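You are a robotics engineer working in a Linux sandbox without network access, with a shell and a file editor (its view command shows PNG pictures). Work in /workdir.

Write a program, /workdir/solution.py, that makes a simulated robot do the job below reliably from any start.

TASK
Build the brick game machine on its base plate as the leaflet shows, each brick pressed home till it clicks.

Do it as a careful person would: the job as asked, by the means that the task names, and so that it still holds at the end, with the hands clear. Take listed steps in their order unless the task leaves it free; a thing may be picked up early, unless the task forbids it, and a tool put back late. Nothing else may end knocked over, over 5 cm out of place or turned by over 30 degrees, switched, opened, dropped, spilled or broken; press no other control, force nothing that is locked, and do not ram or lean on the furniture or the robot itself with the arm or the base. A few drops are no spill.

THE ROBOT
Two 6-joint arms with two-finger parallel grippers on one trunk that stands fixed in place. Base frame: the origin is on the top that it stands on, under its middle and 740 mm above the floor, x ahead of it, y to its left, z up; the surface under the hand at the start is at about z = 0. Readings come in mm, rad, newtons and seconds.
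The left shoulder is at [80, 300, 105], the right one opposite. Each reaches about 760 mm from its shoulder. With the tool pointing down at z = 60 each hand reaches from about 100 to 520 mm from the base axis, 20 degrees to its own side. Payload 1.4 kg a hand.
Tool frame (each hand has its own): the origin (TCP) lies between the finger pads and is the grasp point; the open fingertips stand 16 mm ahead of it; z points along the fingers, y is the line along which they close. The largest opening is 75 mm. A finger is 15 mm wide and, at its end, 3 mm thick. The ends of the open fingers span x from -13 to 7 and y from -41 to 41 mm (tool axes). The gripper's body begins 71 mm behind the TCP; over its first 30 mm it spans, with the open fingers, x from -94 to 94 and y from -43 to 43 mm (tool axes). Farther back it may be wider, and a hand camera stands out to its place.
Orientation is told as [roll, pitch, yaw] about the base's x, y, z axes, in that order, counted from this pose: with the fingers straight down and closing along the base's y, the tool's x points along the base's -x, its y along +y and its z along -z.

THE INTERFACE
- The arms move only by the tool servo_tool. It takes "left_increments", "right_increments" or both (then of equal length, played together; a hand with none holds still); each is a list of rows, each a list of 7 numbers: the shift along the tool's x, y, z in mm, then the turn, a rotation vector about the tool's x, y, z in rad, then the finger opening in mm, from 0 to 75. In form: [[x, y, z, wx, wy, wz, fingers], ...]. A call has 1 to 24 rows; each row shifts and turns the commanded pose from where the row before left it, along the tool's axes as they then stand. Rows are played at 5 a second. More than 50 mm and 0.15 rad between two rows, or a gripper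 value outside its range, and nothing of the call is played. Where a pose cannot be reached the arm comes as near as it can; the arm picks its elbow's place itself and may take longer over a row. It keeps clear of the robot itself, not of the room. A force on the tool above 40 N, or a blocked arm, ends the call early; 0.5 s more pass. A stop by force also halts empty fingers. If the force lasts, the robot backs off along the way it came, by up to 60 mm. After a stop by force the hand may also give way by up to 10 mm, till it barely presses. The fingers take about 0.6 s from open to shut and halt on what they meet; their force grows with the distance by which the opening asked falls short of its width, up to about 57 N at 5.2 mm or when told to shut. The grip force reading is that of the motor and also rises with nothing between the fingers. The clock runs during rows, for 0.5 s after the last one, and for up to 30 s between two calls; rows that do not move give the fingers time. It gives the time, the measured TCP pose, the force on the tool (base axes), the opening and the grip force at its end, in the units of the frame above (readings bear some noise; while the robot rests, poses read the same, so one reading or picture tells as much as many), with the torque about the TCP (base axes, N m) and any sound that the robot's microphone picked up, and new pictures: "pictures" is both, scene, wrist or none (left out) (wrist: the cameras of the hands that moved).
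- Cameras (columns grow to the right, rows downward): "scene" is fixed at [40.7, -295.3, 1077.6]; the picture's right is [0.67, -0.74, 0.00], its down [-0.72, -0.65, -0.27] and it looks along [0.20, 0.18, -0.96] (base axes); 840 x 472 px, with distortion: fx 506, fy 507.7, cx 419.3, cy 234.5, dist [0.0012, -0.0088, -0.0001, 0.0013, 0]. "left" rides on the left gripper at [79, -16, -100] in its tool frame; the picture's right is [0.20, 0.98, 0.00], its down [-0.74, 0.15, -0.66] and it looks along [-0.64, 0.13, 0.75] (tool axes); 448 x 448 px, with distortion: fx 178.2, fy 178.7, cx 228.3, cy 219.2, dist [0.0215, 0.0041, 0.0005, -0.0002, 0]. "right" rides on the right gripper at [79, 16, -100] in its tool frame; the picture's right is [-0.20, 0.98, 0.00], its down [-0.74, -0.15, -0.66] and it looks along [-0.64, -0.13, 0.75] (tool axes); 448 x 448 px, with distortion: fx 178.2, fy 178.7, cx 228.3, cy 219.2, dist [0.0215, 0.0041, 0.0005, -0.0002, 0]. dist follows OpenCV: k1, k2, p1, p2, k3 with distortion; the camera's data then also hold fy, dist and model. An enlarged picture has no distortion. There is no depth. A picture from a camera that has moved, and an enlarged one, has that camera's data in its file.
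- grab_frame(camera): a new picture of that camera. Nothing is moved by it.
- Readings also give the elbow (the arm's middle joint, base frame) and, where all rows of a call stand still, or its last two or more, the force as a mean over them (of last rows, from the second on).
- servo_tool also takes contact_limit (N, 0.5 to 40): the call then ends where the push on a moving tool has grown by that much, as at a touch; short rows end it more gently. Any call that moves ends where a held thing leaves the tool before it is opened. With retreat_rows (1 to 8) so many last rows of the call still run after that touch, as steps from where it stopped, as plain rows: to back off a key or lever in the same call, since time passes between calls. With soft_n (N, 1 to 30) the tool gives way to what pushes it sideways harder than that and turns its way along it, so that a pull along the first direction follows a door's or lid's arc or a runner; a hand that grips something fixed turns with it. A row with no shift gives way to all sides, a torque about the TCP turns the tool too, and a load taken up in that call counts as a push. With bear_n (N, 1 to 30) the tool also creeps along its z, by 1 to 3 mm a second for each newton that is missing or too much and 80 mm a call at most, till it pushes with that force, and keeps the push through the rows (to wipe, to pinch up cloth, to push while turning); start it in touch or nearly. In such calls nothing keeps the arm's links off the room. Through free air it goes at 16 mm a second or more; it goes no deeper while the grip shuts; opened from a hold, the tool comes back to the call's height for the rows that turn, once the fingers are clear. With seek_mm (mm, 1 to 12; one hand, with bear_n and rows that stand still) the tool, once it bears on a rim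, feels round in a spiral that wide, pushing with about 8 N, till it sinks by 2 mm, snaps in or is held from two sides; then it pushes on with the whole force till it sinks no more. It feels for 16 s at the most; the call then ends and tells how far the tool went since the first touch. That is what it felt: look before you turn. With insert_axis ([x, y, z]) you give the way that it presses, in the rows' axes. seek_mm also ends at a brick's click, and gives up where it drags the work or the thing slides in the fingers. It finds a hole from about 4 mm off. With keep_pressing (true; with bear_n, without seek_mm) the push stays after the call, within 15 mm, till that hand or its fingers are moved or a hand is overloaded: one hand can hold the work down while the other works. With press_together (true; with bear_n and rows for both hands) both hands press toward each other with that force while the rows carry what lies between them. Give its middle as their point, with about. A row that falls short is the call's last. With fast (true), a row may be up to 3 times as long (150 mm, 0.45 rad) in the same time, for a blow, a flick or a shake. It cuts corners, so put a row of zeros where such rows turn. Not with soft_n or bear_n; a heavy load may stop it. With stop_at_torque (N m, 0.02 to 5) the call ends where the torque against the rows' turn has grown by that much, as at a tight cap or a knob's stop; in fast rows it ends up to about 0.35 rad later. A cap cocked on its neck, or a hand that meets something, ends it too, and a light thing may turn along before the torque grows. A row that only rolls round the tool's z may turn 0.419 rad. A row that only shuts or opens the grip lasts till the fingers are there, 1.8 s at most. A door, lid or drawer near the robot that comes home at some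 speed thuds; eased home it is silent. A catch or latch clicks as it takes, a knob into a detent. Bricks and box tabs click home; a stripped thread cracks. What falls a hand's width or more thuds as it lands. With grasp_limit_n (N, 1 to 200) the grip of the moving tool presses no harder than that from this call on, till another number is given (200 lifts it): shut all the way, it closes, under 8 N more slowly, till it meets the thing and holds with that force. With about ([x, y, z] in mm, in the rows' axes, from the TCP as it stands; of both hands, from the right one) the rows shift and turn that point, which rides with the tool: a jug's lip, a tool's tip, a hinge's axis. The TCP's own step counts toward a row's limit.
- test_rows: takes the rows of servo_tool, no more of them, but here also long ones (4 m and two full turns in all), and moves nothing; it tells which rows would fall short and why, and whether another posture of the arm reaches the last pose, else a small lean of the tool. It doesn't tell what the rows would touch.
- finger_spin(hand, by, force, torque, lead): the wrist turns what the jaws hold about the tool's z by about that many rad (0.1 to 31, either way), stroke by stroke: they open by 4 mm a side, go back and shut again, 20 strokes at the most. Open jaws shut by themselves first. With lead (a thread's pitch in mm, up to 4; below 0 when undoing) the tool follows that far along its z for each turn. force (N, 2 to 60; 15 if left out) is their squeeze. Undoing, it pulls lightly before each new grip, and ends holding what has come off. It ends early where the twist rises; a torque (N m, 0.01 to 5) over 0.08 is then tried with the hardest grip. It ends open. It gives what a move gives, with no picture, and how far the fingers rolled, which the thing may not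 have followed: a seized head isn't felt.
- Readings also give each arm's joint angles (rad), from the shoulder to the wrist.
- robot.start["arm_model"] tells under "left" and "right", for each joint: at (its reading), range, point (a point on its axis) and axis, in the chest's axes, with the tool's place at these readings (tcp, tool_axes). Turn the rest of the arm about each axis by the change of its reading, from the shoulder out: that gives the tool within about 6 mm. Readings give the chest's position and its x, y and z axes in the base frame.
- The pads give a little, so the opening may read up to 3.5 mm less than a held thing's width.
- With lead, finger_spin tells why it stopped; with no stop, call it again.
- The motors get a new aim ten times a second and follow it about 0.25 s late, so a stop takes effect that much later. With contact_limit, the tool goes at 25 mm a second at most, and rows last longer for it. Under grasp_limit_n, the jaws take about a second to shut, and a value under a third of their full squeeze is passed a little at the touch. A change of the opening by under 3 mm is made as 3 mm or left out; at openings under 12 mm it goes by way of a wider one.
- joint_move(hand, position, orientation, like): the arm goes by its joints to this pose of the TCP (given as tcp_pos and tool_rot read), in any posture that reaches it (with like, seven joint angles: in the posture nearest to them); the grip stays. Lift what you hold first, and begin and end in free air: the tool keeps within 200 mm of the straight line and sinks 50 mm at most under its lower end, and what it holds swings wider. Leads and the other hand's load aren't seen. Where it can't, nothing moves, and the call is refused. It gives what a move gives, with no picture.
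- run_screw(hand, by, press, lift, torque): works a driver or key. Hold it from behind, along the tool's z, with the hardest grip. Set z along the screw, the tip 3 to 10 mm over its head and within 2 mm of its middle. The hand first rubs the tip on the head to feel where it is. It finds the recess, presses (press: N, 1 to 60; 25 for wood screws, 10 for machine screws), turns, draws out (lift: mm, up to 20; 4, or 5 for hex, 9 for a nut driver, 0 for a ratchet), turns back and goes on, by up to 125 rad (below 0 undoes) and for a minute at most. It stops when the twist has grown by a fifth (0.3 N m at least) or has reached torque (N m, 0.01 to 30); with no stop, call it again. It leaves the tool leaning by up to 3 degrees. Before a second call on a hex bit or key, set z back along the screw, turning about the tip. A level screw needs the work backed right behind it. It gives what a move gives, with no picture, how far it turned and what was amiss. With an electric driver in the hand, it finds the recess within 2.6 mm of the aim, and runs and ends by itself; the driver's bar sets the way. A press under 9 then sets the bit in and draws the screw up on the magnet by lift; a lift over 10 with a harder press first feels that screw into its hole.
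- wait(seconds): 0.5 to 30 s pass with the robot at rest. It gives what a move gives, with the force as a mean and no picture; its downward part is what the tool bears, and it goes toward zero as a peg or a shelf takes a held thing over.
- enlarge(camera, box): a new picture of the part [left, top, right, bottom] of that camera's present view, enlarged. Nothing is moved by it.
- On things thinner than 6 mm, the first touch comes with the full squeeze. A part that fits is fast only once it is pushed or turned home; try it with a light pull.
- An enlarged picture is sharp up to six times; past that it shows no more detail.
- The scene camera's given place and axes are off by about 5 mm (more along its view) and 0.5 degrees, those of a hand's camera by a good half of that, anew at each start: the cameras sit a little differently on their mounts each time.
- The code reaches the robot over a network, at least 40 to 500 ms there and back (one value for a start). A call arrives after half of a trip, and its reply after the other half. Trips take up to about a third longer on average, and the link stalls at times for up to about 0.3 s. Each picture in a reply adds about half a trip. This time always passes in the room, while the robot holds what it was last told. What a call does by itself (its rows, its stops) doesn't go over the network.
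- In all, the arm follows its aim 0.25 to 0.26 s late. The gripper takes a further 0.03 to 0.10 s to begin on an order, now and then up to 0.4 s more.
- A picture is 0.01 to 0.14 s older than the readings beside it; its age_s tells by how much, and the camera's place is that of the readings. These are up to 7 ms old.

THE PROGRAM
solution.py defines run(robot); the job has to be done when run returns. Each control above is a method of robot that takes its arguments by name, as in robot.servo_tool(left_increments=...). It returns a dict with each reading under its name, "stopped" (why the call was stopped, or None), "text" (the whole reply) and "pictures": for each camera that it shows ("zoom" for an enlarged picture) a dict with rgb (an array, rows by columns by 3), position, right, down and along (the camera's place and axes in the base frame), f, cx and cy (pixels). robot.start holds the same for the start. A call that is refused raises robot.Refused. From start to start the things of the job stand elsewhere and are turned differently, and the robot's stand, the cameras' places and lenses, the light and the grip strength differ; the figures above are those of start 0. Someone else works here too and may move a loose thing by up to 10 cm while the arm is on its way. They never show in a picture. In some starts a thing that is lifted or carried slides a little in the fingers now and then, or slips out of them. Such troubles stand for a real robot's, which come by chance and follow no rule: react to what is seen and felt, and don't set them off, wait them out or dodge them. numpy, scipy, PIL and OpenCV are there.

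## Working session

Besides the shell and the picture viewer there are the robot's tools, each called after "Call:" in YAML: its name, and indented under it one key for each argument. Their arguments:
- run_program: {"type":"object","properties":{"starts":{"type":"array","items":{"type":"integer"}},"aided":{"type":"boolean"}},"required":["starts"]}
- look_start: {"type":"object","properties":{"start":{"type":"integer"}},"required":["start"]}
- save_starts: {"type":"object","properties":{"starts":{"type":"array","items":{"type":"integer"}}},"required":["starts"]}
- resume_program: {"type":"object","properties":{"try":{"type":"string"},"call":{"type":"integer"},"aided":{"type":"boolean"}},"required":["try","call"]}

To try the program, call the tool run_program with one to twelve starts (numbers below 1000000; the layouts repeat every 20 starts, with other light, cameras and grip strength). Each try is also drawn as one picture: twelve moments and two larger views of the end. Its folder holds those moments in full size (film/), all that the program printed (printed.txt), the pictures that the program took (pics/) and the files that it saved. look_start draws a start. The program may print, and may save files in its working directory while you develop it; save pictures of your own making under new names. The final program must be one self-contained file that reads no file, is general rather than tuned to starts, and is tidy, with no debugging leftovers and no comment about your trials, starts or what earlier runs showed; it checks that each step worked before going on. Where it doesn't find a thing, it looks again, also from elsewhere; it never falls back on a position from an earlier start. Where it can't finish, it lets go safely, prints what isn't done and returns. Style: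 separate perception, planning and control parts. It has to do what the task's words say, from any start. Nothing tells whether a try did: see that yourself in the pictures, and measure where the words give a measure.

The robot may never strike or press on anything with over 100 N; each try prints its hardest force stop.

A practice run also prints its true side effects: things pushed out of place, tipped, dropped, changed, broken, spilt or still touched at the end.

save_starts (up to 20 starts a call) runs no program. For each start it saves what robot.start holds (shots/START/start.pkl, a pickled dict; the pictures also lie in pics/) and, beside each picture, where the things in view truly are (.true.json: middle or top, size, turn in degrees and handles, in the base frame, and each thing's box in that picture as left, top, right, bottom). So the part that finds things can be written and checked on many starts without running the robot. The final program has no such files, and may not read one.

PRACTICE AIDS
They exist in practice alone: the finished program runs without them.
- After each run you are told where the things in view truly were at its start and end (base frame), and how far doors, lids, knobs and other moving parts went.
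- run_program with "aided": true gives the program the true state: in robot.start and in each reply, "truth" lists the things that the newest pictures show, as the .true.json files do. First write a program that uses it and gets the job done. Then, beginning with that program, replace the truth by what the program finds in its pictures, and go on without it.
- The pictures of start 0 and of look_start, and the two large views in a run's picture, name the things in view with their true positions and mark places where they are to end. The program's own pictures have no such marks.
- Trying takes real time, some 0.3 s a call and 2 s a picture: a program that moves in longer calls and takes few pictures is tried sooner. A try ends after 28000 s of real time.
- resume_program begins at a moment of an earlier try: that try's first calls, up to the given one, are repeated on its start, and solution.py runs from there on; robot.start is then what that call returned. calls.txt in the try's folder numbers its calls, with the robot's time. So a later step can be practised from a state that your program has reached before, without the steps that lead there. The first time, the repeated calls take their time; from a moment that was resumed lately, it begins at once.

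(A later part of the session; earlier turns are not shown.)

```bash
cd /workdir && ls tmp && cat tmp/xlib.py && cat tmp/x.py && cat tmp/dev.py tmp/ds.py tmp/sub.py
```

```text
023_start16.pkl
023_start4.pkl
024_start20.pkl
024_start21.pkl
024_start23.pkl
024_start25.pkl
024_start26.pkl
024_start27.pkl
024_start30.pkl
024_start31.pkl
024_start33.pkl
024_start34.pkl
024_start37.pkl
024_start38.pkl
__pycache__
a.png
b.png
cal16.pkl
cal18.pkl
det.pkl
dev.py
ds.py
e1.py
fitplate.py
kin.py
leaf.py
m0.jpg
m1.jpg
m2.jpg
m3.jpg
model.py
sub.py
t1.py
t10.py
t11.py
t12.py
t13.py
t14.py
t15.py
t16.py
t17.py
t18.py
t19.py
t2.py
t20.py
t3.py
t4.py
t5.py
t6.py
t7.py
t8.py
t9.py
truth.py
v.py
x.py
xlib.py

import pickle,time
np.set_printoptions(precision=2,suppress=True,linewidth=200)
LOG=[]
class Spy:
    def __init__(s,r): s.r=r;s.start=r.start;s.Refused=r.Refused;s.truth=r.start.get('truth')
    def __getattr__(s,n):
        def f(**k):
            x=getattr(s.r,n)(**k);LOG.append((n,k,x));s.truth=x.get('truth',s.truth);return x
        return f
def extra(r): return [l for l in r['text'].split('\n') if not l.startswith(('left_','right_','chest','t:')) and 'joints allow' not in l]
def tp(robot,name,near=None):
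    ts=[t for t in robot.truth if t['name']==name]
    t=min(ts,key=lambda t:0 if near is None else norm(np.array(t['centre'][:2])-near))
    return pose(rot(Z*np.radians(t['yaw'])),[*t['centre'][:2],t['foot_top_z'][0]])
def go(a,T,step=45.):
    q=a.calibration.solve(T);assert a.chain.slack(q)>.03,(q,T);a.follow([q],step)
def line(a,T,step=20.):
    A=a.tool;d=twist_between(A,T);n=int(norm(d[:3])/10)+1
    a.follow([a.calibration.solve(twisted(A,d*(i+1)/n)) for i in range(n)],step)
def exact(a,T,n=3):
    q=a.calibration.solve(T)
    for i in range(n):
        a.settle(q);a.droop=a.droop+.5*(a.q-q)
def calib(robot,a,W):
    p=a.look(apply(a.tool,np.concatenate([s.corners for s in finger_solids(75,1)])),20)
    m0=a.calibration.mount;a.calibration.mount,sc=mount_from_fingertips(p,m0,a.opening);print('mount',sc,twist_between(m0,a.calibration.mount))
    S=[];b=W[:3,3]-a.chain.base;b=np.arctan2(b[1],b[0])
    for yaw,pitch,roll in ((0,0,0),(1.2,0,0),(1.2,-.3,.3),(0,-.5,0),(-1.2,-.3,-.3),(-1.2,0,0)):
        T=tool_pose(ORIGIN,b+yaw,pitch,roll);T[:3,3]=W[:3,3]-T[:3,:3]@[20,0,100]
        if a.chain.slack(a.calibration.solve(T))<.05: continue
        go(a,T);p=a.look(apply(W,BASE_PLATE.extremes),25)
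        f=Fitter(p,Outline.of_kind(BASE_PLATE),a.screens()).fit(inverse(p.frame)@W,spread([8,8,4],.04));S.append(Sighting(a.calibration,a.q,a.push,f.frame))
    m1=a.calibration.mount
    W2=calibrate_from_sightings(S,W);print('offsets',a.calibration.offsets*1e3,twist_between(W,W2),a.calibration.mount[:3,3]-m1[:3,3]);return W2
def run(robot):
    try: main(Spy(robot))
    finally: pickle.dump(LOG,open('log.pkl','wb'))
class Ex:
    def __init__(s,robot,a,W): s.robot=robot;s.a=a;s.W=W;s.parts=LEAFLET[:1];s.O=Outline.of_parts(s.parts);s.T0=robot.truth
    def pick(s,K,name,G,near=None,dyaw=0):
        a=s.a;s.robot.truth=s.T0;B=tp(s.robot,name,near)@turn(Z*dyaw);s.K=K;s.G=G;s.H=inverse(G);a.fingers=75
        n=min(K.symmetry,4);B=max([B@turn(Z*2*np.pi*i/n) for i in range(n)],key=lambda B:min(a.chain.slack(a.calibration.solve(B@shift(z*Z)@G)) for z in (0,45)))
        go(a,B@shift(70*Z)@G);line(a,B@shift(40*Z)@G);p=a.look(apply(B,K.extremes),20)
        f=Fitter(p,Outline.of_kind(K),a.screens()).fit(inverse(p.frame)@B,spread([6,6,2],[.02,.02,.05]));B=p.frame@f.frame
        line(a,B@shift(20*Z)@G);s.aim(B,0,1.);print('##',K.name,'%.2f'%f.score,'grasp err',twist_between(B@G,a.tool))
        a.grip(0);print('open',a.opening,a.reply[a.hand+'_grasp_force']);line(a,B@shift(70*Z)@G)
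    def see(s,tag):
        a=s.a;K=s.K
        p=a.look(np.r_[apply(a.tool@s.H,K.extremes),apply(s.W,BASE_PLATE.extremes)],5)
        f=Fitter(p,Outline.of_kind(K),a.screens()).fit(inverse(a.calibration.mount)@s.H,spread(2,.04));s.H=a.calibration.mount@f.frame
        g=Fitter(p,s.O,a.screens()+[Solid(K.extremes).moved(f.frame)]).fit(inverse(p.frame)@s.W,spread(2,.01));s.W=p.frame@g.frame
        print('   ',tag,'%.2f %.2f'%(f.score,g.score),'rel',(twist_between(g.frame@s.P,f.frame)*[1,1,1,57,57,57]).round(1),'hand',(twist_between(inverse(s.G),s.H)*[1,1,1,57,57,57]).round(1),'W',s.W[:3,3].round(1))
    def aim(s,T,h,tol):
        a=s.a;q=a.calibration.solve(T@inverse(s.H));J=a.chain.jacobian(q,s.H[:3,3]);q[1]+=h/J[2,1]
        for i in range(3):
            a.settle(q);e=a.q-q;a.droop=a.droop+.6*e
            if abs(e[[0,2]]).max()<.004 and abs(e[1])<(.01 if h else .003):break
        m=np.array([0,0,0,1,1,1]);es=[]
        for i in range(8):
            C=a.tool@s.H;e=np.r_[T[:3,3]-C[:3,3],rotvec(T[:3,:3]@C[:3,:3].T)];J=a.chain.jacobian(a.q+np.eye(6)[1]*e[2]/J[2,1]/2,s.H[:3,3])
            r=e-J[:,1]*e[2]/J[2,1];es.append(round(float(norm(r[:2])+abs(r[5])*20),1))
            if es[-1]<tol:break
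            d=np.linalg.solve(J[np.ix_([0,1,2,5],[1,3,4,5])],e[[0,1,2,5]]);q=a.q.copy();q[3:]+=d[1:]
            a.settle(q,m);a.droop=a.droop+.4*(a.q-q)*m
        print('aim',es)
    def drop(s,T,over,F):
        a=s.a;s.q0=a.q.copy();s.J=a.chain.jacobian(a.q,s.H[:3,3]);s.d=(T[2,3]-over-(a.tool@s.H)[2,3])/s.J[2,1];s.press(F)
    def press(s,F,n=4):
        a=s.a;a.play(list(np.linspace(a.aim,s.q0-a.droop+np.eye(6)[1]*(s.d+.025)-s.J[2]*F/a.STIFFNESS,n+1)[1:]))
    def place(s,P,off,Fs=(0,6,12,18,24,30,35)):
        a=s.a;s.P=P
        go(a,s.W@P@shift(35*Z)@s.G);line(a,s.W@P@shift(18*Z)@s.G);s.see('high')
        s.aim(s.W@P@shift([*off,4]),7,3);s.see('hover');T=s.W@P@shift([*off,4]);s.aim(T,7,.6);s.drop(T,1,0);s.see('touch')
        for F in Fs[1:]:
            s.press(F);s.see(f"F{F} {a.reply[a.hand+'_contact_force']} {extra(a.reply)}")
            if extra(a.reply):break
        a.play([a.q-a.droop]);a.grip(min(75,a.opening+10));s.see('open');line(a,shift(40*Z)@a.tool)
        s.parts=s.parts+[Part(s.K,P)];s.O=Outline.of_parts(s.parts)
def grasp(z,yaw=np.pi/2,pitch=0): return shift([0,0,z])@tool_pose(ORIGIN,yaw,pitch)@shift([0,0,-TIP])
def main(robot):
    arms=[Arm(robot,h) for h in HANDS];w=World();D=dict(start=robot.start,shots=[],truth={})
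    def rec(a,tag):
        D['shots'].append((a.hand,tag,a.q.copy(),a.push.copy(),a.opening,LOG[-1][2]['pictures']['zoom']))
        for t in robot.truth: D['truth'][(t['name'],tuple(t['centre']))]=t
    def move(a,q): a.follow(Space(a,arms,w,[]).route(a.q,q,75))
    for t in robot.truth: D['truth'][(t['name'],tuple(t['centre']))]=t
    for a in arms:
        move(a,a.chain.solve(tool_pose([330,a.side*260,110])))
        p=a.look(apply(a.tool,np.concatenate([s.corners for s in finger_solids(75,1)])),20);rec(a,'tips')
        m0=a.calibration.mount;a.calibration.mount,sc=mount_from_fingertips(p,m0,a.opening);print('mount %.2f'%sc,end=' ')
        move(a,PARKED)
    for a in arms:
        robot.truth=list(D['truth'].values())[::-1]
        import sys;sys.path.append('/workdir/tmp');from truth import truth
        key=lambda t:(t['name'],tuple(t['centre']))
        lay=max(range(20),key=lambda s:sum(key(t) in D['truth'] for t in truth(s)));D['layout']=lay;robot.truth=truth(lay)
        W=tp(robot,'grey base plate');w.board=None
        for near,far in ((0,390),(400,a.side*W[1,3]+470)):
            sp=Space(a,arms,w,[])
            for q,area in sp.cover(table_cells(a.side,near,far)) if far>near else []:
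                try: move(a,q)
                except Setback as e: print(e,q,extra(a.reply))
                robot.enlarge(camera=a.hand,box=list(area));rec(a,'survey')
            w.board=Board(np.array([170,W[1,3]-390]),np.array([480,W[1,3]+390]))
        w.board=None;sp=Space(a,arms,w,[])
        for q in sp.diverse_viewpoints(W[:3,3]+6*Z,6):
            try: move(a,q)
            except Setback as e: print(e,q,extra(a.reply))
            a.look(apply(W,BASE_PLATE.extremes),25);rec(a,'cal')
        if a.side*(W[1,3]+50)>0:
            y=[t for t in robot.truth if 'board' in t['name']];y=y[0]['centre'][1] if y else W[1,3]
            move(a,a.chain.solve(tool_pose([470,y*.8+a.side*60,260],0,-1.3)))
            for l in (40,215): robot.enlarge(camera=a.hand,box=[l,10,l+190,200]);rec(a,'leaf')
        move(a,PARKED)
    print('t',a.reply['t']);pickle.dump(D,open('survey.pkl','wb'));LOG.clear()
import os;os.environ["OMP_NUM_THREADS"]=os.environ["OPENBLAS_NUM_THREADS"]="1"
import glob,sys,pickle,time
for _f in sorted(glob.glob('/workdir/src/[0-8]*.py')): exec(compile(open(_f).read(),_f,'exec'))
np.set_printoptions(precision=2,suppress=True,linewidth=200)
def draw(pic,items,k=2,im=None):
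    if im is None: im=cv2.resize(pic.rgb[...,::-1],None,fx=k,fy=k,interpolation=cv2.INTER_CUBIC)
    for o,T,scr,c in items:
        for u in pic.project(apply(T,o.points[o.visible(T,scr)])):
            cv2.circle(im,tuple(int(x) for x in np.clip(((u+.5)*k-.5)*16,-1e5,1e5)),10,c,-1,cv2.LINE_AA,4)
    return im
def sheet(ims,cols,path='/workdir/tmp/a.png'):
    ims=list(ims)
    while len(ims)%cols: ims.append(ims[0]*0)
    cv2.imwrite(path,np.vstack([np.hstack(ims[i:i+cols]) for i in range(0,len(ims),cols)]))
exec(open('/workdir/tmp/dev.py').read())
sys.path.append('/workdir/tmp');from truth import truth,SHORT
cv2.setNumThreads(1)
KINDS=dict(P24=PURPLE_2X4,P12=PURPLE_1X2,P14=PURPLE_1X4,BASE=BASE_PLATE,K22=BLACK_2X2,SLO=TEAL_SLOPE,KPL=BLACK_PLATE,T24=TEAL_2X4,RED=RED_ROUND,WHI=WHITE_PLATE,Y24=YELLOW_2X4,PPL=PURPLE_PLATE)
NAME={v:k for k,v in KINDS.items()}
FILES=sorted(glob.glob('/workdir/runs/02[34]*/survey.pkl'))
def load(f):
    D=pickle.load(open(f,'rb'))
    class R: start=D['start']
    arms={h:Arm(R,h) for h in HANDS}
    D['shots']=[(s[0],s[1],arms[s[0]].chain.solve(pose(np.array([s[5][k] for k in ('right','down','along')]).T,s[5]['position'])@inverse(arms[s[0]].calibration.mount)),*s[3:]) for s in D['shots']]
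    return D,arms,[dict(t,k=SHORT[t['name']]) for t in D['truth'].values()]
def pic(arms,s):
    c=arms[s[0]].calibration;return Picture(s[5],c.tool(s[2],s[3])@c.mount,arms[s[0]].screens())
def cached(f):
    D,arms,T=load(f)
    for h,(m,o) in pickle.load(open(f.replace('runs','tmp').replace('/survey',''),'rb')).items(): arms[h].calibration.mount=m;arms[h].calibration.offsets=o
    return D,arms,T
def sub(f,*ps):
    s=open(f).read()
    for a,b in zip(ps[::2],ps[1::2]):
        if isinstance(a,tuple):
            i=s.index(a[0]);j=s.index(a[1],i) if a[1] else len(s);s=s[:i]+b+s[j:]
        else:
            assert a in s,a;s=s.replace(a,b)
    open(f,'w').write(s)
```

```bash
cd /workdir && cat tmp/t14.py tmp/t15.py tmp/t20.py tmp/truth.py
```

```text
exec(open('/workdir/tmp/ds.py').read())
from multiprocessing import Pool
def one(f):
    t0=time.time();D,arms,T=load(f);V=lambda tag:[View(s[5],arms[s[0]].calibration,*s[2:5]) for s in D['shots'] if s[1]==tag]
    for v in V('tips'): v.calibration.set_mount(mount_from_fingertips(v)[0])
    S=V('survey');obs=solids(stand_blocks(arms.values()));C=[a.calibration for a in arms.values()]
    c=sorted([t for v in S for t in Finder(v.picture(),None,obs).find([model_shape(1)])],key=lambda t:-t.score);tb=[t for t in T if t['k']=='BASE'][0]
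    info=[(round(float(t.score),2),int(norm(t.centre-tb['centre']))) for t in c[:3]]
    P=[Sighting(v,t) for v in V('cal') for t in Finder(v.picture(),None,obs).find([model_shape(1)]) if t.score>.7];info.append(len(P))
    W=Thing(model_shape(1),calibrate(C,P))
    for r in range(2):
        B=find_board(v.picture() for v in S);out=[];SS=[]
        for i,v in enumerate(S):
            F=Finder(v.picture(),B,obs+solids(W.blocks[:1]))
            for k in {k.colour:k for k in KIT}.values():
                for t in F.find(lookalikes(k)): out.append((i,NAME[t.kind],t.frame,t.centre,t.score,t.notes));SS.append(Sighting(v,t))
        if r==0: W.frame=calibrate(C,P,group_sightings([s for s in SS if s.score>.65],35))
    return f,B,out,[t for t in T if t is not tb],time.time()-t0,info,W.centre-tb['centre']
if __name__=='__main__':
    R=Pool(2).map(one,[FILES[int(i)] for i in sys.argv[1:]] or FILES,1);pickle.dump(R,open('/workdir/tmp/det.pkl','wb'))
exec(open('/workdir/tmp/ds.py').read())
for f,B,out,T,dt,info,eb in pickle.load(open('/workdir/tmp/det.pkl','rb')):
    keep=[]
    for o in sorted(out,key=lambda o:-o[4]):
        if all(norm(o[3]-k[3])>(55 if 'BASE' in (o[1],k[1]) else 24) for k in keep):keep.append(o)
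    msg=[];good=[];err=[];used=set()
    for o in keep:
        t=min(T,key=lambda t:norm(o[3]-t['centre']));d=norm(o[3]-t['centre']);tilt=np.degrees(np.arccos(o[2][2,2]))
        if d<32 and t['k']==o[1] and abs(tilt-t['tilt'])<8 and (t['tilt']>50 or o[1] in('RED','SLO') or abs(wrap(np.degrees(heading(o[2]))-t['yaw'],360/max(2,KINDS[o[1]].symmetry)))<8): good.append((round(float(o[4]),2),o[1]));err.append(d);used.add(id(t))
        elif o[4]>.6 and not(d>40 and o[1] in('PPL','Y24','WHI') and o[4]>.75 and all(t['k']!=o[1] for t in T)): msg.append(f"[{o[0]} {o[1]} {o[3].round()} t{tilt:.0f} {o[4]:.2f} {np.array(o[5])}"+(f" true {t['k']} t{t['tilt']}]" if d<32 else ']'))
    print(f[-13:-11],f'{dt:.0f}s',info,eb[:2].round(),B.low,len(good),sorted(good)[:2],f'err {max(err):.0f}','MISS',[(t['k'],t['centre']) for t in T if id(t) not in used],*msg)
exec(open('/workdir/tmp/ds.py').read())
from multiprocessing import Pool
def world(s):
    T=[dict(t,k=SHORT[t['name']]) for t in truth(s)];b=[t for t in T if t['k']=='BASE'][0]
    # board from which pieces stand on it
    best=max(((x,y) for x in range(160,240,3) for y in np.arange(-440,-360,5)+b['centre'][1]),key=lambda c:sum((min(0,d) if t['foot_top_z'][0]>7 else -abs(d+5)*.3 if 3<t['tilt']<50 else min(0,-d-10)) for t in T if t['k']!='BRD' for d in [Board(np.array(c),np.array(c)+BOARD_SIZE).inside(np.array(t['centre']))]))
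    w=World(Board(np.array(best),np.array(best)+BOARD_SIZE),Thing(model_shape(1),pose(rot(Z*np.radians(b['yaw'])),[*b['centre'][:2],9])))
    for t in T:
        if t['k'] in('BASE','BRD'):continue
        sh=piece_shape(KINDS[t['k']]);c=np.array(t['centre']);R=turn(Z*np.radians(t['yaw']+(90 if t['k']=='SLO' or t['k']=='RED' else 0)))
        if t['tilt']>50:R=R@turn(X*np.pi/2*(1 if s%2 else -1))
        elif t['tilt']>3:R=turn(np.array([-Y,X,Y,-X])[np.r_[c[:2]-w.board.low,w.board.high-c[:2]].argmin()]*np.radians(t['tilt']))@R
        w.pieces.append(Thing(sh,shift(c)@R@shift(-sh.centre)))
    return w
def one(s):
    class R: start=pickle.load(open(f'/workdir/shots/{s}/start.pkl','rb'))
    arms=[Arm(R,h) for h in HANDS];w=world(s);t0=time.time();w.model.frame=best_heading(arms,w);o=f'{s} y{np.degrees(heading(w.model.frame))+90:.0f} {time.time()-t0:.0f}s '
    for n,part in enumerate(LEAFLET[1:],1):
        w.model.shape=model_shape(n)
        if not any(p.kind is part.kind for p in w.pieces):continue
        for i in range(4):
            m=Planner(arms,w,part,collections.Counter()).next_move()
            if m is None:o+=f'!!{NAME[part.kind]}{n}';break
            if m.spot is None:w.pieces.remove(m.piece);o+=f'{m.arm.hand[0]}{m.cost:.0f}';break
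            o+=m.arm.hand[0].upper()+'>';m.piece.frame=m.spot
        o+=' '
    return o+f'{time.time()-t0:.0f}s'
if __name__=='__main__':print(*Pool(2).map(one,[int(a) for a in sys.argv[1:]] or range(20),1),sep='\n')
import json,glob,numpy as np
def truth(s):
    seen={}
    for f in glob.glob(f'/workdir/shots/{s%20}/pics/*.true.json'):
        d=json.load(open(f)); d=d if isinstance(d,list) else d['things']
        for t in d: seen[(t['name'],tuple(t['centre']))]=t
    return list(seen.values())
SHORT={'purple two-by-four brick':'P24','purple one-by-two brick':'P12','purple one-by-four brick':'P14','grey base plate':'BASE','black two-by-two brick':'K22','teal two-by-four sloped brick':'SLO','black two-by-four building plate':'KPL','teal two-by-four brick':'T24','red round brick':'RED','white one-by-two building plate':'WHI','yellow two-by-four brick':'Y24','purple two-by-four building plate':'PPL','beige project board':'BRD'}
if __name__=='__main__':
    for s in range(20):
        print(s,' '.join(f"{SHORT[t['name']]}({t['centre'][0]:.0f},{t['centre'][1]:.0f}{',t%d'%t['tilt'] if t['tilt'] else ''})" for t in truth(s)))
```

View /workdir/start0/pics/000_scene.png

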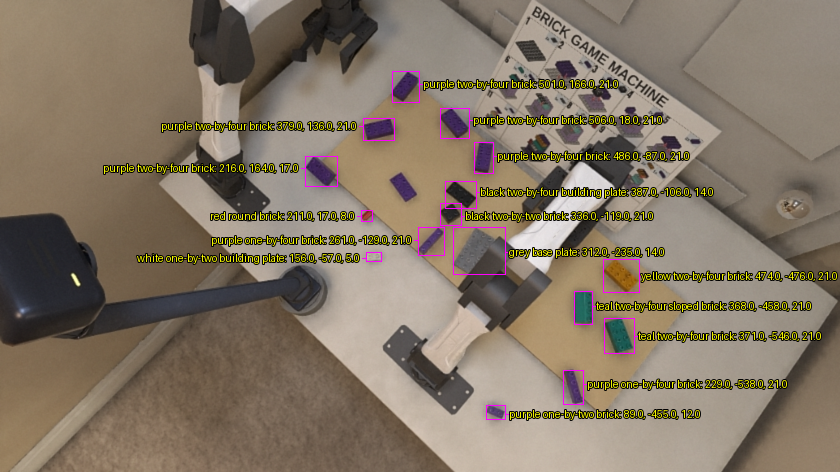

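```bash
cd /workdir && ls runs | head -50; ls runs/022*; cat runs/022*/printed.txt | head -80; for r in 019 020 021; do echo $r; head -c 1500 runs/$r*/printed.txt; done
```

```text
002_start1
003_start13
004_start13
005_start13
006_start16
006_start18
007_start18
008_start19
009_start19
010_start18
011_start18
012_start18
013_start18
014_start18
015_start2
015_start8
016_start8
017_start2
018_start8
019_start2
020_start8
021_start2
022_start16
022_start18
023_start16
023_start4
024_start20
024_start21
024_start23
024_start25
024_start26
024_start27
024_start30
024_start31
024_start33
024_start34
024_start37
024_start38
runs/022_start16:
calls.txt
film
film.png
log.pkl
pics
printed.txt
solution.py

runs/022_start18:
calls.txt
film
film.png
log.pkl
pics
printed.txt
solution.py
droop [ 1.39 -1.25  1.71 -8.89  8.59  8.4 ]
0.8720987875958506
pulse 4 1 14:0.0(-0.0) 18:0.3(0.7) 22:1.1(1.0) 26:1.0(0.8) 30:2.2(2.5) 34:2.3(2.0) 30:2.0(2.0) 26:0.5(0.5) 22:0.8(0.8)
pulse 4 -1 14:-0.0(-0.3) 18:-0.0(0.3) 22:0.0(0.0) 26:0.0(0.0) 30:0.0(-0.3) 34:0.0(0.0) 30:0.0(0.3) 26:0.0(-0.0) 22:0.0(0.0)
ramp 4 1 14:1.2(1.4) 16:0.2(0.3) 18:0.0(0.0) 20:1.4(1.3) 22:0.8(1.0) 24:0.2(-0.0) 26:0.0(-0.0) 28:2.1(2.0) 30:0.3(0.7) 32:0.3(0.0) 34:0.0(-0.0)
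ramp 4 -1 14:0.0(-0.4) 16:0.0(0.0) 18:-0.0(-0.2) 20:-0.0(0.0) 22:0.0(0.0) 24:-0.0(0.2) 26:0.0(0.0) 28:-0.0(0.0) 30:-0.0(0.0) 32:-0.0(0.0) 34:-3.4(-3.5)
pulse 5 1 14:0.0(0.4) 18:-0.0(0.0) 22:-0.0(0.0) 26:0.0(-0.0) 30:0.0(0.0) 34:-0.0(0.0) 30:-0.0(-0.0) 26:-0.0(0.0) 22:-0.0(-0.0)
pulse 5 -1 14:0.0(-0.4) 18:0.0(-0.1) 22:-0.5(-0.3) 26:-0.5(-0.5) 30:-1.0(-0.9) 34:-1.2(-1.1) 30:-1.1(-1.3) 26:-0.3(-0.5) 22:-0.3(-0.3)
ramp 5 1 14:-0.0(0.5) 16:0.0(-0.0) 18:0.0(0.0) 20:0.0(0.3) 22:-0.0(0.0) 24:0.0(0.0) 26:-0.0(0.0) 28:0.0(0.0) 30:-0.0(-0.0) 32:0.0(0.1) 34:-0.0(0.0)
ramp 5 -1 14:0.0(-0.9) 16:0.0(-0.2) 18:-0.0(0.0) 20:-0.5(-0.4) 22:-0.0(-0.1) 24:-1.3(-1.3) 26:-0.1(-0.2) 28:0.1(-0.0) 30:-0.0(0.0) 32:0.0(0.0) 34:-1.5(-1.5)
pulse 1 1 6:0.1(-0.1) 8:0.0(0.0) 10:0.0(0.0) 12:-0.0(0.0) 14:-0.0(0.0) 16:0.0(-0.0)
pulse 1 -1 6:0.0(-0.0) 8:-0.0(0.1) 10:-0.0(0.0) 12:-0.1(-0.0) 14:-1.2(-0.8) 16:-1.1(-0.8)
pulse 2 -1 26:-0.0(-0.0) 32:-0.0(-0.0) 38:-0.0(-0.0) 44:-1.4(-1.3) 50:-0.7(-0.8) 44:-0.8(-0.8)
pulse 2 1 26:-0.0(0.0) 32:0.7(0.7) 38:1.1(1.3) 44:3.9(3.3) 50:2.6(3.0) 44:3.0(2.8)
droop [ 0.15 -3.5   1.06 -9.57  5.41  7.96]
0.863033015056977
pulse 4 1 14:-0.0(0.4) 18:-0.0(-0.3) 22:-0.0(-0.0) 26:-0.0(0.3) 30:1.5(0.8) 34:1.0(1.1) 30:1.0(0.9) 26:0.0(0.3) 22:-0.0(0.5)
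pulse 4 -1 14:0.0(-0.5) 18:-0.0(-0.2) 22:0.0(-0.0) 26:0.0(0.0) 30:0.0(0.1) 34:0.0(-0.0) 30:-0.0(-0.1) 26:0.0(0.0) 22:-0.0(0.0)
ramp 4 1 14:0.1(0.9) 16:-0.0(-0.1) 18:0.5(0.5) 20:0.0(0.0) 22:-0.0(0.0) 24:3.1(3.1) 26:0.0(-0.0) 28:0.0(0.1) 30:0.4(0.5) 32:0.0(0.2) 34:-0.0(-0.2)
ramp 4 -1 14:-0.0(-1.0) 16:0.0(-0.1) 18:-0.0(0.3) 20:-0.0(0.0) 22:0.0(-0.2) 24:-0.0(0.0) 26:-0.0(-0.0) 28:-0.0(0.0) 30:-0.0(0.0) 32:-0.0(-0.0) 34:0.0(0.0)
pulse 5 1 14:-0.0(0.3) 18:-0.0(-0.0) 22:0.0(0.0) 26:-0.0(-0.0) 30:-0.0(0.0) 34:0.1(0.0) 30:0.0(0.0) 26:0.0(-0.0) 22:-0.0(0.0)
pulse 5 -1 14:-0.0(-0.3) 18:-0.0(-0.0) 22:-0.0(-0.0) 26:-0.6(-0.4) 30:-0.8(-0.7) 34:-1.0(-1.1) 30:-0.7(-0.6) 26:0.0(-0.4) 22:-0.1(-0.0)
ramp 5 1 14:0.0(0.5) 16:-0.0(-0.0) 18:0.0(-0.0) 20:-0.0(0.2) 22:-0.0(0.0) 24:-0.0(0.0) 26:0.0(-0.1) 28:-0.0(-0.0) 30:1.2(1.2) 32:-0.0(0.2) 34:-0.0(-0.0)
ramp 5 -1 14:0.0(-1.1) 16:-0.0(0.0) 18:0.0(0.0) 20:-0.5(0.0) 22:-0.2(-0.6) 24:0.0(0.0) 26:-0.6(-0.7) 28:-0.0(0.0) 30:-0.5(-0.5) 32:-0.0(-0.0) 34:-0.5(-0.5)
pulse 1 1 6:0.0(0.1) 8:0.0(0.0) 10:0.0(0.5) 12:0.1(0.1) 14:0.5(0.4) 16:0.9(0.8)
pulse 1 -1 6:0.0(0.1) 8:-0.0(0.1) 10:0.0(-0.3) 12:-0.0(-0.5) 14:-0.0(-0.0) 16:0.0(-0.4)
pulse 2 -1 26:0.0(-0.0) 32:0.0(0.0) 38:0.0(-0.0) 44:-0.0(-0.0) 50:-0.3(-0.4) 44:-0.0(-0.1)
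pulse 2 1 26:0.3(0.6) 32:0.3(0.6) 38:1.7(1.3) 44:1.3(1.9) 50:3.5(2.8) 44:2.7(2.8)
019
relax None [2.3, 0.7, 6.3] [-0.19, 0.01, 0.07] [291.6, -140.9, 64.1] [0.005, 0.098, 0.051] 24.2
open None [1.9, 0.4, 2.1] [0.08, -0.01, 0.02] [291.7, -140.8, 64.5] [0.009, 0.1, 0.049] 32.2
up None [-1.0, -0.4, -3.5] [0.08, -0.07, 0.04] [288.7, -141.6, 92.1] [0.004, 0.114, 0.049] 0.0
5 pop [-4.0, -2.0, 9.2] [0.04, -0.18, 0.04] [289.4, -141.3, 66.5] [-0.003, 0.131, 0.044] 0.0
10 None [0.9, 0.1, 10.1] [0.18, -0.04, -0.03] [289.7, -142.2, 55.7] [-0.021, 0.15, 0.044] 0.0
15 None [-0.3, -0.5, 13.9] [0.13, -0.09, 0.0] [290.0, -142.4, 55.4] [-0.021, 0.149, 0.042] 0.0
20 None [-0.7, -0.2, 17.6] [0.08, -0.2, 0.05] [290.5, -142.7, 55.1] [-0.023, 0.148, 0.04] 0.0
25 None [-0.7, -0.8, 23.3] [0.14, -0.18, -0.02] [290.7, -142.8, 54.8] [-0.023, 0.148, 0.042] 0.0
30 None [-0.5, 1.2, 26.8] [0.15, -0.18, -0.01] [289.8, -143.0, 54.1] [-0.025, 0.15, 0.042] 0.0
020
relax None [-3.5, -1.5, 18.8] [0.19, -0.46, -0.11] [302.7, -121.2, 36.6] [0.012, 0.042, -0.569] 62.7
(0.012, [1.0, 0.0, 0.0]) None [-7.3, -2.6, 19.9] [0.52, -0.95, -0.01] [302.8, -119.8, 37.0] [0.0, 0.049, -0.567] 62.7
(0.012, [-1.0, -0.0, -0.0]) click [5.6, 6.0, 21.2] [-0.82, 0.78, 0.0] [302.7, -121.7, 36.3] [0.026, 0.04, -0.569] 62.7
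(0.012, [0.0, 1.0, 0.0]) None [-7.5, -1.9, 19.5] [0.31, -1.15, -0.22] [304.4, -121.6, 36.6] [0.014, 0.052, -0.553] 62.7
(0.012, [-0.0, -1.0, -0.0]) None [5.8, 3.0, 20.0] [-0.32, 0.91, 0.23] [303.4, -120.9, 36.4] [0.024, 0.029, -0.569] 62.7
(0.025, [1.0, 0.0, 0.0]) None [-6.5, -4.6, 19.0] [0.51, -1.04, -0.09] [304.4, -120.5, 37.6] [-0.012, 0.051, -0.569] 62.7
(0.025, [-1.0, -0.0, -0.0]) pop, click [5.0, 5.4, 21.5] [-0.89, 0.61, 0.01] [304.3, -123.0, 37.1] [0.04, 0.033, -0.571] 62.7
(0.025, [0.0, 1.0, 0.0]) pop [-7.1, -0.9, 18.5] [0.33, -1.11, -0.25] [306.0, -122.8, 36.6] [0.01, 0.056, -0.559] 62.7
(0.025, [-0.0, -1.0, -0.0]) click [6.1, 0.6, 20.4] [-0.09, 0.82, 0.3] [304.3, -120.9, 36.3] [0.024, 0.016, -0.56] 62.7
(0.04, [1.0, 0.0, 0.0]) pop [-8.0, -3.4, 19.8] [0.48, -1.08, -0.12] [305.8, -120.7, 37.7] [-0.021, 0.043, -0.558] 62.7
(0.04, [-1.0, -0.0, -0.0]) click [3.6, 4.0, 21.5] [-0.87, 0.84, -0.01] [304.8, -124.1, 37.3] [0.049, 0.024, -0.569] 62.7
(0.04, [0.0, 1.0, 0.0]) pop [-7.8, -2.4, 20.1] [0.32, -1.18, -0.27] [307.3, -123.5, 37.0] [0.012, 0.07, -0.558] 62.7
(0.04, [-0.0, -1.0, -0.0]) click, pop [6.8, 1.6, 20.2] [-0.33, 0.97, 0.23] [304.7,021
relax None [0.0, -0.4, 14.0] [-0.19, 0.03, 0.06] [292.5, -141.3, 63.5] [0.003, 0.096, 0.049] 24.2
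(0.012, [1.0, 0.0, 0.0]) None [-4.3, -5.3, 11.1] [0.46, -0.14, 0.07] [292.0, -140.6, 63.6] [-0.005, 0.107, 0.047] 24.2
(0.012, [-1.0, -0.0, -0.0]) None [4.1, 5.1, 14.3] [-0.37, -0.07, -0.08] [292.2, -141.4, 63.5] [0.011, 0.087, 0.046] 24.2
(0.012, [0.0, 1.0, 0.0]) None [-4.4, -1.6, 12.0] [0.28, -0.12, -0.01] [292.5, -141.0, 63.6] [-0.007, 0.113, 0.046] 24.2
(0.012, [-0.0, -1.0, -0.0]) pop [4.6, 2.9, 12.0] [-0.13, 0.04, 0.15] [291.5, -140.7, 63.1] [0.003, 0.079, 0.046] 24.2
(0.025, [1.0, 0.0, 0.0]) None [-5.0, -4.5, 12.0] [0.36, -0.11, 0.03] [291.7, -140.2, 63.1] [-0.019, 0.105, 0.044] 24.2
(0.025, [-1.0, -0.0, -0.0]) pop [3.3, 4.2, 13.5] [-0.35, -0.08, -0.1] [291.6, -141.9, 63.4] [0.025, 0.084, 0.045] 24.2
(0.025, [0.0, 1.0, 0.0]) None [-4.4, -2.2, 12.1] [0.06, -0.16, 0.12] [292.0, -140.5, 63.6] [-0.002, 0.124, 0.047] 24.2
(0.025, [-0.0, -1.0, -0.0]) None [5.3, 2.0, 13.1] [0.02, 0.06, 0.15] [290.8, -140.8, 62.8] [0.007, 0.064, 0.042] 24.2
(0.04, [1.0, 0.0, 0.0]) click, pop [-5.2, -5.0, 10.6] [0.46, -0.2, 0.0] [291.2, -140.2, 63.0] [-0.033, 0.11, 0.044] 24.2
(0.04, [-1.0, -0.0, -0.0]) click, pop [1.1, 2.9, 12.6] [-0.32, -0.13, -0.11] [291.4, -142.3, 63.5] [0.035, 0.089, 0.046] 24.2
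(0.04, [0.0, 1.0, 0.0]) None [-5.5, -3.2, 11.5] [0.05, -0.22, 0.11] [291.9, -140.8, 63.6] [0.002, 0.143, 0.047] 24.2
(0.04, [-0.0, -1.0, -0.0]) None [3.7, 3.2, 12.8] [-0.15, 0.05, 0.11] [290.3, -140.9, 
```

```bash
cd /workdir && cut -c1-190 runs/015_start8/printed.txt | head -60; echo; cut -c1-190 runs/015_start2/printed.txt | head -60
```

```text
mount 0.5494398726792019 [ 2.3  -0.97  3.27 -0.01  0.    0.  ]
offsets [  0.    -7.8  -11.59  19.82  34.46  30.25] [ 4.62  0.54  0.    0.    0.   -0.01] [-0.3  -0.04  0.18]
aim [0.2]
## teal 2x4 brick 0.81 grasp err [ 0.19  0.1   1.12 -0.    0.01  0.  ]
open 62.7 56.0
    high 0.82 0.75 rel [ 3.3  7.  21.7  1.2  0.7 -0.2] hand [ 0.5  2.6  1.   0.9  0.1 -0. ] W [ 315.3 -137.5    9.1]
aim [2.1]
    hover 0.80 0.78 rel [ 3.6  2.7 10.2  0.8  0.7 -0.2] hand [ 0.5  2.6  1.   0.9 -0.  -0.1] W [ 316.3 -135.8    9.3]
aim [1.5, 0.6]
    touch 0.81 0.79 rel [ 2.7 -0.1  4.   0.1 -0.1 -0.3] hand [ 0.6  2.7  1.   1.2 -0.2 -0.2] W [ 316.  -136.5    7.9]
    L0.5 0.81 0.78 rel [ 2.7 -0.2  4.1  0.1  0.  -0.3] hand [ 0.6  2.7  1.   1.2 -0.1 -0.2] W [ 316.1 -136.3    7.8]
    L1 0.81 0.79 rel [ 2.6 -0.2  4.   0.1  0.  -0.3] hand [ 0.6  2.7  1.   1.2 -0.1 -0.2] W [ 316.2 -136.2    8. ]
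    L1.5 0.81 0.79 rel [ 2.6 -0.2  4.   0.1  0.  -0.3] hand [ 0.6  2.7  1.   1.2 -0.1 -0.2] W [ 316.1 -135.9    8. ]
    L2 0.81 0.79 rel [ 2.6 -0.1  3.9  0.1  0.1 -0.3] hand [ 0.6  2.8  1.   1.2 -0.2 -0.2] W [ 317.  -135.3    8. ]
    L2.5 0.81 0.78 rel [ 2.6 -0.1  3.9  0.1  0.1 -0.3] hand [ 0.6  2.7  1.1  1.2 -0.1 -0.2] W [ 317.2 -134.8    8.2]
    L3 0.81 0.79 rel [ 2.5 -0.2  4.   0.1  0.1 -0.3] hand [ 0.6  2.7  1.1  1.2 -0.1 -0.2] W [ 317.4 -134.7    8.3]
    L3.5 0.81 0.79 rel [ 2.5 -0.2  4.   0.   0.2 -0.3] hand [ 0.6  2.7  1.   1.2 -0.1 -0.2] W [ 317.5 -134.6    8.1]
    L4 0.82 0.78 rel [ 2.5 -0.2  4.   0.   0.2 -0.3] hand [ 0.6  2.7  1.1  1.2 -0.1 -0.2] W [ 317.7 -134.5    8.4]
    F12 [-3.5, -1.7, 12.8] [] 0.81 0.78 rel [ 2.5 -0.1  4.   0.1  0.1 -0.3] hand [ 0.6  2.7  1.   1.2 -0.2 -0.2] W [ 317.3 -136.3    7.6]
    F18 [-2.9, -2.8, 18.6] [] 0.81 0.79 rel [ 2.5 -0.1  3.9  0.1  0.1 -0.3] hand [ 0.6  2.7  1.   1.2 -0.2 -0.2] W [ 317.3 -136.4    6.9]
    F24 [-2.3, 0.1, 23.8] [] 0.81 0.79 rel [ 2.5 -0.1  4.   0.1  0.1 -0.3] hand [ 0.6  2.8  1.1  1.3 -0.2 -0.2] W [ 316.  -137.2    4.6]
    F30 [-3.6, -2.0, 28.2] [] 0.82 0.79 rel [ 2.5 -0.1  3.9  0.1  0.  -0.4] hand [ 0.6  2.8  1.1  1.3 -0.2 -0.3] W [ 314.2 -138.4    2. ]
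aim [2.6]
    hover 0.80 0.78 rel [-0.6  0.5  5.7  0.4  0.8 -0.1] hand [ 0.5  2.7  1.1  1.3 -0.1 -0.1] W [ 317.2 -135.     9. ]
aim [1.7, 1.0, 0.8, 0.4]
    touch 0.81 0.79 rel [-0.1 -0.6  4.1  0.1  0.  -0.1] hand [ 0.6  2.7  1.1  1.3 -0.2 -0.2] W [ 317.4 -136.1    8.2]
    F12 [-5.8, -3.8, 11.8] [] 0.81 0.78 rel [-0.1 -0.6  4.1  0.1 -0.1 -0.1] hand [ 0.6  2.8  1.1  1.3 -0.2 -0.2] W [ 316.9 -136.6    7.4]
    F18 [-5.0, -1.9, 17.0] [] 0.82 0.78 rel [-0.  -0.5  4.1  0.1 -0.1 -0. ] hand [ 0.6  2.8  1.1  1.3 -0.2 -0.2] W [ 317.4 -137.1    6.9]
    F24 [-2.6, -2.1, 23.2] [] 0.82 0.79 rel [-0.1 -0.5  4.1  0.2 -0.1 -0.1] hand [ 0.6  2.8  1.1  1.4 -0.2 -0.2] W [ 316.4 -136.8    5.4]
    F30 [-1.9, -0.7, 25.2] [] 0.81 0.79 rel [-0.  -0.5  4.1  0.3 -0.1  0. ] hand [ 0.6  2.8  1.1  1.4 -0.2 -0.3] W [ 314.5 -138.4    2.2]
aim [0.7]
    hover 0.79 0.79 rel [ 1.  -0.7  6.6  0.4  0.2 -0. ] hand [ 0.6  2.8  1.   1.3 -0.3 -0.3] W [ 317.9 -136.5    9. ]
aim [0.3]
    touch 0.81 0.79 rel [ 0.2  0.3  3.   0.3 -0.3 -0. ] hand [ 0.6  2.8  1.1  1.4 -0.3 -0.3] W [ 317.5 -137.1    8.3]
    F12 [-3.1, 1.4, 11.0] [] 0.80 0.78 rel [ 0.1  0.3  3.   0.3 -0.1  0.1] hand [ 0.6  2.8  1.1  1.4 -0.2 -0.3] W [ 317.7 -137.5    7.7]
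    F18 [-1.3, 0.5, 16.6] [] 0.81 0.78 rel [ 0.2  0.3  2.7  0.2 -0.3 -0. ] hand [ 0.6  2.9  1.   1.4 -0.3 -0.3] W [ 317.4 -137.9    7.2]
    F24 [-0.5, 0.6, 21.8] [] 0.83 0.79 rel [ 0.2  0.4 -0.1  0.2 -0.6 -0.1] hand [ 0.7  2.9  1.   1.5 -0.3 -0.3] W [ 317.4 -137.9    6.6]
    F30 [-1.6, 0.5, 24.6] [] 0.83 0.80 rel [ 0.1  0.4 -0.   0.2 -0.6 -0. ] hand [ 0.6  2.9  1.   1.5 -0.3 -0.3] W [ 315.2 -139.5    3.2]
aim [0.6]
    hover 0.82 0.76 rel [ 0.2  0.3 -0.   0.2 -0.6 -0.1] hand [ 0.6  2.9  1.   1.5 -0.3 -0.4] W [ 317.3 -138.2   12.8]
aim [1.4, 1.1, 0.8, 0.8, 0.7]
    touch 0.81 0.75 rel [ 0.2  0.4 -0.   0.2 -0.6 -0. ] hand [ 0.6  2.9  1.   1.5 -0.3 -0.4] W [ 316.1 -138.9   11.6]
    F12 [-0.3, 0.1, 7.3] [] 0.83 0.79 rel [ 0.2  0.3 -0.  -0.2 -0.4 -0. ] hand [ 0.6  2.9  1.   1.5 -0.3 -0.3] W [ 314.7 -140.8    8.4]
    F18 [-1.9, -0.3, 13.2] [] 0.82 0.79 rel [ 0.2  0.4 -0.  -0.2 -0.4 -0. ] hand [ 0.6  2.9  1.   1.5 -0.3 -0.3] W [ 314.2 -141.4    7.5]
    F24 [0.4, 1.5, 20.5] [] 0.82 0.79 rel [ 0.2  0.3  0.  -0.2 -0.5 -0.1] hand [ 0.6  2.9  1.   1.5 -0.3 -0.4] W [ 314.4 -141.5    7. ]
    F30 [-1.3, 0.6, 22.9] [] 0.82 0.79 rel [ 0.2  0.3 -0.  -0.2 -0.5 -0. ] hand [ 0.7  2.9  1.   1.5 -0.3 -0.4] W [ 312.5 -142.7    5.4]
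    open 0.82 0.80 rel [ 0.1  0.3 -0.  -0.2 -0.5 -0. ] hand [  0.4   3.5 -11.5   1.3  -0.5  -0.3] W [ 315.9 -139.8    9.4]
aim [1.8, 1.2, 1.0, 1.1, 1.0, 1.1, 1.1, 1.1]
## black 2x4 plate 0.10 grasp err [-0.58  0.13 -1.77  0.   -0.01 -0.  ]
open 0.0 43.5
    high 0.25 0.80 rel [ 3.  -1.2 15.4 -1.6 -1.6 -0.7] hand [-2.5  0.4 -4.9 -0.8 -1.2 -0.4] W [ 313.9 -140.2    9.1]
aim [1.4]
    hover 0.27 0.80 rel [2.5 1.2 9.7 3.5 2.6 1.5] hand [-2.8  1.8 -4.5  2.6  0.9  1.5] W [ 316.  -138.     9.4]
aim [0.7]
    touch 0.32 0.74 rel [ 0.1 -7.2 -6.8  3.7  0.7  0.3] hand [-2.8 -3.8 -7.9  6.5  2.8  1.3] W [ 315.9 -140.6    8.7]
    L0.5 0.34 0.73 rel [ 0.  -7.  -7.3  3.7 -1.  -0.4] hand [-2.9 -3.6 -8.4  6.5  1.2  0.6] W [ 316.3 -140.5    8.7]
    L1 0.33 0.74 rel [ 0.1 -7.  -7.3  3.7 -0.9 -0.3] hand [-2.9 -3.6 -8.4  6.4  1.2  0.6] W [ 316.5 -140.8    8.6]
    L1.5 0.34 0.73 rel [ 0.1 -7.1 -7.2  3.6 -0.7 -0.2] hand [-2.9 -3.6 -8.3  6.4  1.4  0.7] W [ 316.6 -141.1    8.6]
    L2 0.33 0.74 rel [ 0.1 -7.  -7.3  3.7 -0.8 -0.3] hand [-2.9 -3.5 -8.4  6.5  1.4  0.7] W [ 316.8 -141.2    8.6]
    L2.5 0.34 0.74 rel [ 0.1 -7.  -7.3  3.9 -0.6 -0.2] hand [-2.8 -3.5 -8.4  6.7  1.6  0.7] W [ 317.1 -141.2    8.6]

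mount 0.5673145749827601 [-1.97 -0.   -4.87 -0.    0.   -0.  ]
offsets [ -0.    -7.8  -19.17 -21.97 -11.1  -13.74] [-0.79  7.17  0.    0.    0.    0.01] [-0.54  0.13 -0.54]
aim [0.6]
## teal 2x4 brick 0.86 grasp err [-0.39 -0.23  0.06 -0.   -0.    0.  ]
open 62.7 51.6
    high 0.82 0.78 rel [-1.3 -2.7 20.3 -0.2 -0.   0.8] hand [ 0.2  0.9 -0.1  0.1 -0.2  0.2] W [ 346.9 -114.8    9.4]
aim [0.4]
    hover 0.84 0.80 rel [-0.2  2.3  9.8  1.   0.1 -0. ] hand [ 0.3  0.9 -0.1  0.2 -0.3  0. ] W [ 348.3 -114.6    9.4]
aim [0.4]
    touch 0.84 0.80 rel [-0.3  3.4  3.8  0.4 -0.   0.1] hand [ 0.3  0.9 -0.1  0.1 -0.2  0.1] W [ 348.1 -114.7    8.8]
    L0.5 0.85 0.80 rel [-0.3  3.4  3.8  0.3 -0.   0.1] hand [ 0.2  0.9 -0.1  0.  -0.2  0.1] W [ 347.8 -114.9    8.9]
    L1 0.84 0.80 rel [-0.3  3.4  3.8  0.3 -0.   0.1] hand [ 0.2  0.9 -0.1  0.1 -0.2  0.1] W [ 347.4 -114.7    8.7]
    L1.5 0.83 0.81 rel [-0.3  3.4  3.8  0.3  0.   0.1] hand [ 0.3  0.9 -0.1  0.1 -0.2  0.1] W [ 346.2 -114.9    8.8]
    L2 0.82 0.80 rel [-0.3  3.3  3.9  0.3  0.1  0.1] hand [ 0.2  0.9 -0.1 -0.  -0.1  0.1] W [ 345.8 -114.8    8.8]
    L2.5 0.84 0.80 rel [-0.3  3.4  3.8  0.2  0.1  0.1] hand [ 0.2  0.9 -0.1  0.  -0.1  0.2] W [ 345.5 -115.2    9. ]
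    L3 0.82 0.81 rel [-0.3  3.3  3.8 -0.   0.   0. ] hand [ 0.2  0.9 -0.1  0.  -0.2  0.1] W [ 344.1 -115.5    8.9]
    L3.5 0.85 0.81 rel [-0.3  3.2  3.9 -0.8 -0.1 -0.1] hand [ 0.3  0.9 -0.1 -0.1 -0.2  0.1] W [ 341.6 -116.7    9.1]
    L4 0.84 0.81 rel [-0.3  3.2  4.  -1.6 -0.5 -0.3] hand [ 0.3  0.9 -0.1 -0.  -0.2  0.1] W [ 337.2 -117.5    8.9]
    F12 [-0.1, 1.3, 13.4] [] 0.84 0.81 rel [-0.3  3.1  4.1 -1.8 -0.6 -0.3] hand [ 0.3  0.9 -0.1  0.  -0.2  0.1] W [ 339.7 -118.4    8.1]
    F18 [0.4, 0.5, 19.5] [] 0.83 0.80 rel [-0.3  3.1  4.1 -1.8 -0.6 -0.3] hand [ 0.3  0.9 -0.1  0.  -0.2  0.1] W [ 339.7 -118.3    7.9]
    F24 [-0.9, -0.2, 24.6] [] 0.84 0.81 rel [-0.3  3.1  4.1 -1.9 -0.5 -0.3] hand [ 0.3  0.9 -0.   0.  -0.2  0.1] W [ 339.5 -118.5    7.2]
    F30 [0.3, -0.3, 28.1] [] 0.84 0.80 rel [-0.4  3.1  4.1 -2.  -0.2 -0.3] hand [ 0.2  0.9 -0.   0.  -0.1  0.1] W [ 337.  -119.6    3.4]
aim [1.5]
    hover 0.85 0.80 rel [ 3.5 -0.   4.   0.4 -0.1 -0.2] hand [0.2 0.9 0.  0.2 0.  0.1] W [ 338.2 -116.3    9.6]
aim [0.3]
    touch 0.85 0.81 rel [ 0.1  0.4  3.1  0.1 -0.4  0. ] hand [ 0.2  1.   0.   0.2 -0.1  0. ] W [ 338.2 -116.9    9. ]
    F12 [-2.4, -2.9, 9.5] [] 0.84 0.80 rel [ 0.2  0.4  2.9  0.1 -0.4  0. ] hand [ 0.2  1.  -0.   0.2 -0.2 -0. ] W [ 338.2 -116.8    8.6]
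    F18 [-1.6, -1.2, 14.4] [] 0.85 0.80 rel [ 0.1  0.4  2.7  0.1 -0.5  0. ] hand [ 0.2  1.   0.   0.2 -0.1  0. ] W [ 338.3 -117.4    8.1]
    F24 [-0.3, -1.6, 20.4] [] 0.86 0.82 rel [ 0.2  0.4  0.  -0.3 -0.5  0. ] hand [ 0.2  1.  -0.   0.1 -0.  -0. ] W [ 338.6 -117.4    7.7]
    F30 [-0.5, 0.2, 25.3] [] 0.85 0.82 rel [ 0.1  0.4  0.1 -0.3 -0.5  0. ] hand [0.2 1.  0.  0.1 0.  0. ] W [ 337.7 -118.3    6.9]
aim [0.7]
    hover 0.84 0.33 rel [-1.7 -2.   6.5  1.5  2.   1. ] hand [0.2 1.  0.  0.2 0.  0. ] W [ 342.1 -118.8   12.1]
aim [0.7]
    touch 0.85 0.79 rel [ 0.1  0.4  0.1 -0.9 -0.3 -0. ] hand [ 0.2  1.   0.   0.1  0.  -0. ] W [ 340.4 -119.9   10.5]
    F12 [-3.9, -3.5, 10.4] [] 0.86 0.79 rel [ 0.1  0.4  0.1 -1.2 -0.3 -0.1] hand [ 0.2  0.9  0.   0.1 -0.  -0. ] W [ 340.5 -120.1    9.9]
    F18 [-1.5, -1.4, 16.6] [] 0.85 0.78 rel [ 0.1  0.4  0.1 -1.2 -0.4 -0.1] hand [ 0.2  1.   0.   0.2  0.  -0. ] W [ 340.7 -120.3    9.8]
    F24 [-5.1, -4.7, 21.3] [] 0.86 0.78 rel [ 0.1  0.4  0.1 -1.2 -0.3 -0.1] hand [ 0.2  0.9  0.   0.2 -0.  -0. ] W [ 340.7 -120.3    9.1]
    F30 [-2.9, -3.1, 25.1] [] 0.86 0.80 rel [ 0.1  0.4  0.1 -1.2 -0.3 -0.1] hand [ 0.2  1.   0.   0.2  0.  -0. ] W [ 340.3 -120.4    6.9]
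aim [0.9]
    hover 0.84 0.35 rel [-0.1  0.5  2.2  3.2  0.2  0.2] hand [ 0.2  1.  -0.   0.3  0.  -0. ] W [ 342.1 -119.8   15.1]
aim [0.1]
    touch 0.84 0.78 rel [ 0.1  0.4  0.2 -2.1 -0.1 -0.1] hand [ 0.2  1.   0.   0.3 -0.  -0.1] W [ 341.7 -119.6   12.4]
    F12 [-2.5, -0.4, 8.8] [] 0.84 0.78 rel [ 0.1  0.4  0.3 -2.5 -0.  -0.1] hand [ 0.2  1.   0.   0.3  0.  -0. ] W [ 344.4 -118.5   10.8]
    F18 [-3.2, -0.9, 13.3] [] 0.85 0.78 rel [ 0.1  0.4  0.4 -2.7 -0.  -0. ] hand [ 0.2  1.  -0.   0.3 -0.  -0. ] W [ 344.4 -119.    10. ]
    F24 [-1.6, -1.3, 19.9] [] 0.82 0.79 rel [ 0.1  0.3  0.4 -2.7 -0.1 -0.1] hand [ 0.2  1.   0.   0.4 -0.  -0.1] W [ 344.6 -118.8    9.8]
    F30 [-1.5, -2.3, 25.7] [] 0.85 0.79 rel [ 0.1  0.3  0.4 -3.1 -0.  -0.1] hand [ 0.2  1.  -0.   0.4  0.  -0. ] W [ 344.2 -117.9    8.6]
    open 0.87 0.81 rel [ 0.1  0.3  0.5 -3.1 -0.1 -0.1] hand [ -0.1   1.3 -10.1   0.9   1.6   0.3] W [ 342.6 -118.3    9.5]
aim [0.8]
## black 2x4 plate 0.79 grasp err [-0.5   0.56 -0.44 -0.01 -0.    0.  ]
open 62.8 52.1
    high 0.72 0.73 rel [ 1.1 -0.6 21.8 -0.7 -0.4 -0.3] hand [ 0.3  1.3 -0.1  0.  -0.6 -0.1] W [ 342.5 -118.5    9.2]
aim [0.3]
    hover 0.72 0.75 rel [ 0.5  0.3  9.6  0.7  0.4 -0.3] hand [ 0.2  1.2 -0.1  0.1 -0.6 -0.1] W [ 343.2 -117.1    9.5]
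aim [0.4]
    touch 0.72 0.70 rel [ 0.2  1.6  3.9  0.4  0.2 -0.1] hand [ 0.3  1.3 -0.2  0.1 -0.6 -0.1] W [ 342.8 -116.9    8.6]
    L0.5 0.71 0.70 rel [ 0.2  1.6  3.9  0.5  0.3 -0.1] hand [ 0.3  1.3 -0.2  0.1 -0.5 -0. ] W [ 342.7 -116.7    8.6]
    L1 0.71 0.71 rel [ 0.2  1.6  4.   0.4  0.3 -0. ] hand [ 0.3  1.3 -0.1  0.1 -0.4  0. ] W [ 342.2 -116.9    8.7]
    L1.5 0.71 0.70 rel [ 0.2  1.6  3.9  0.4  0.3 -0. ] hand [ 0.3  1.3 -0.1  0.1 -0.4  0. ] W [ 341.9 -117.     8.6]
    L2 0.71 0.70 rel [ 0.2  1.6  3.9  0.4  0.3 -0. ] hand [ 0.3  1.3 -0.1  0.1 -0.5 -0. ] W [ 341.6 -116.9    8.7]
    L2.5 0.72 0.70 rel [ 0.2  1.6  4.   0.4  0.3 -0.1] hand [ 0.3  1.3 -0.1  0.1 -0.5 -0. ] W [ 340.4 -117.6    8.7]
```

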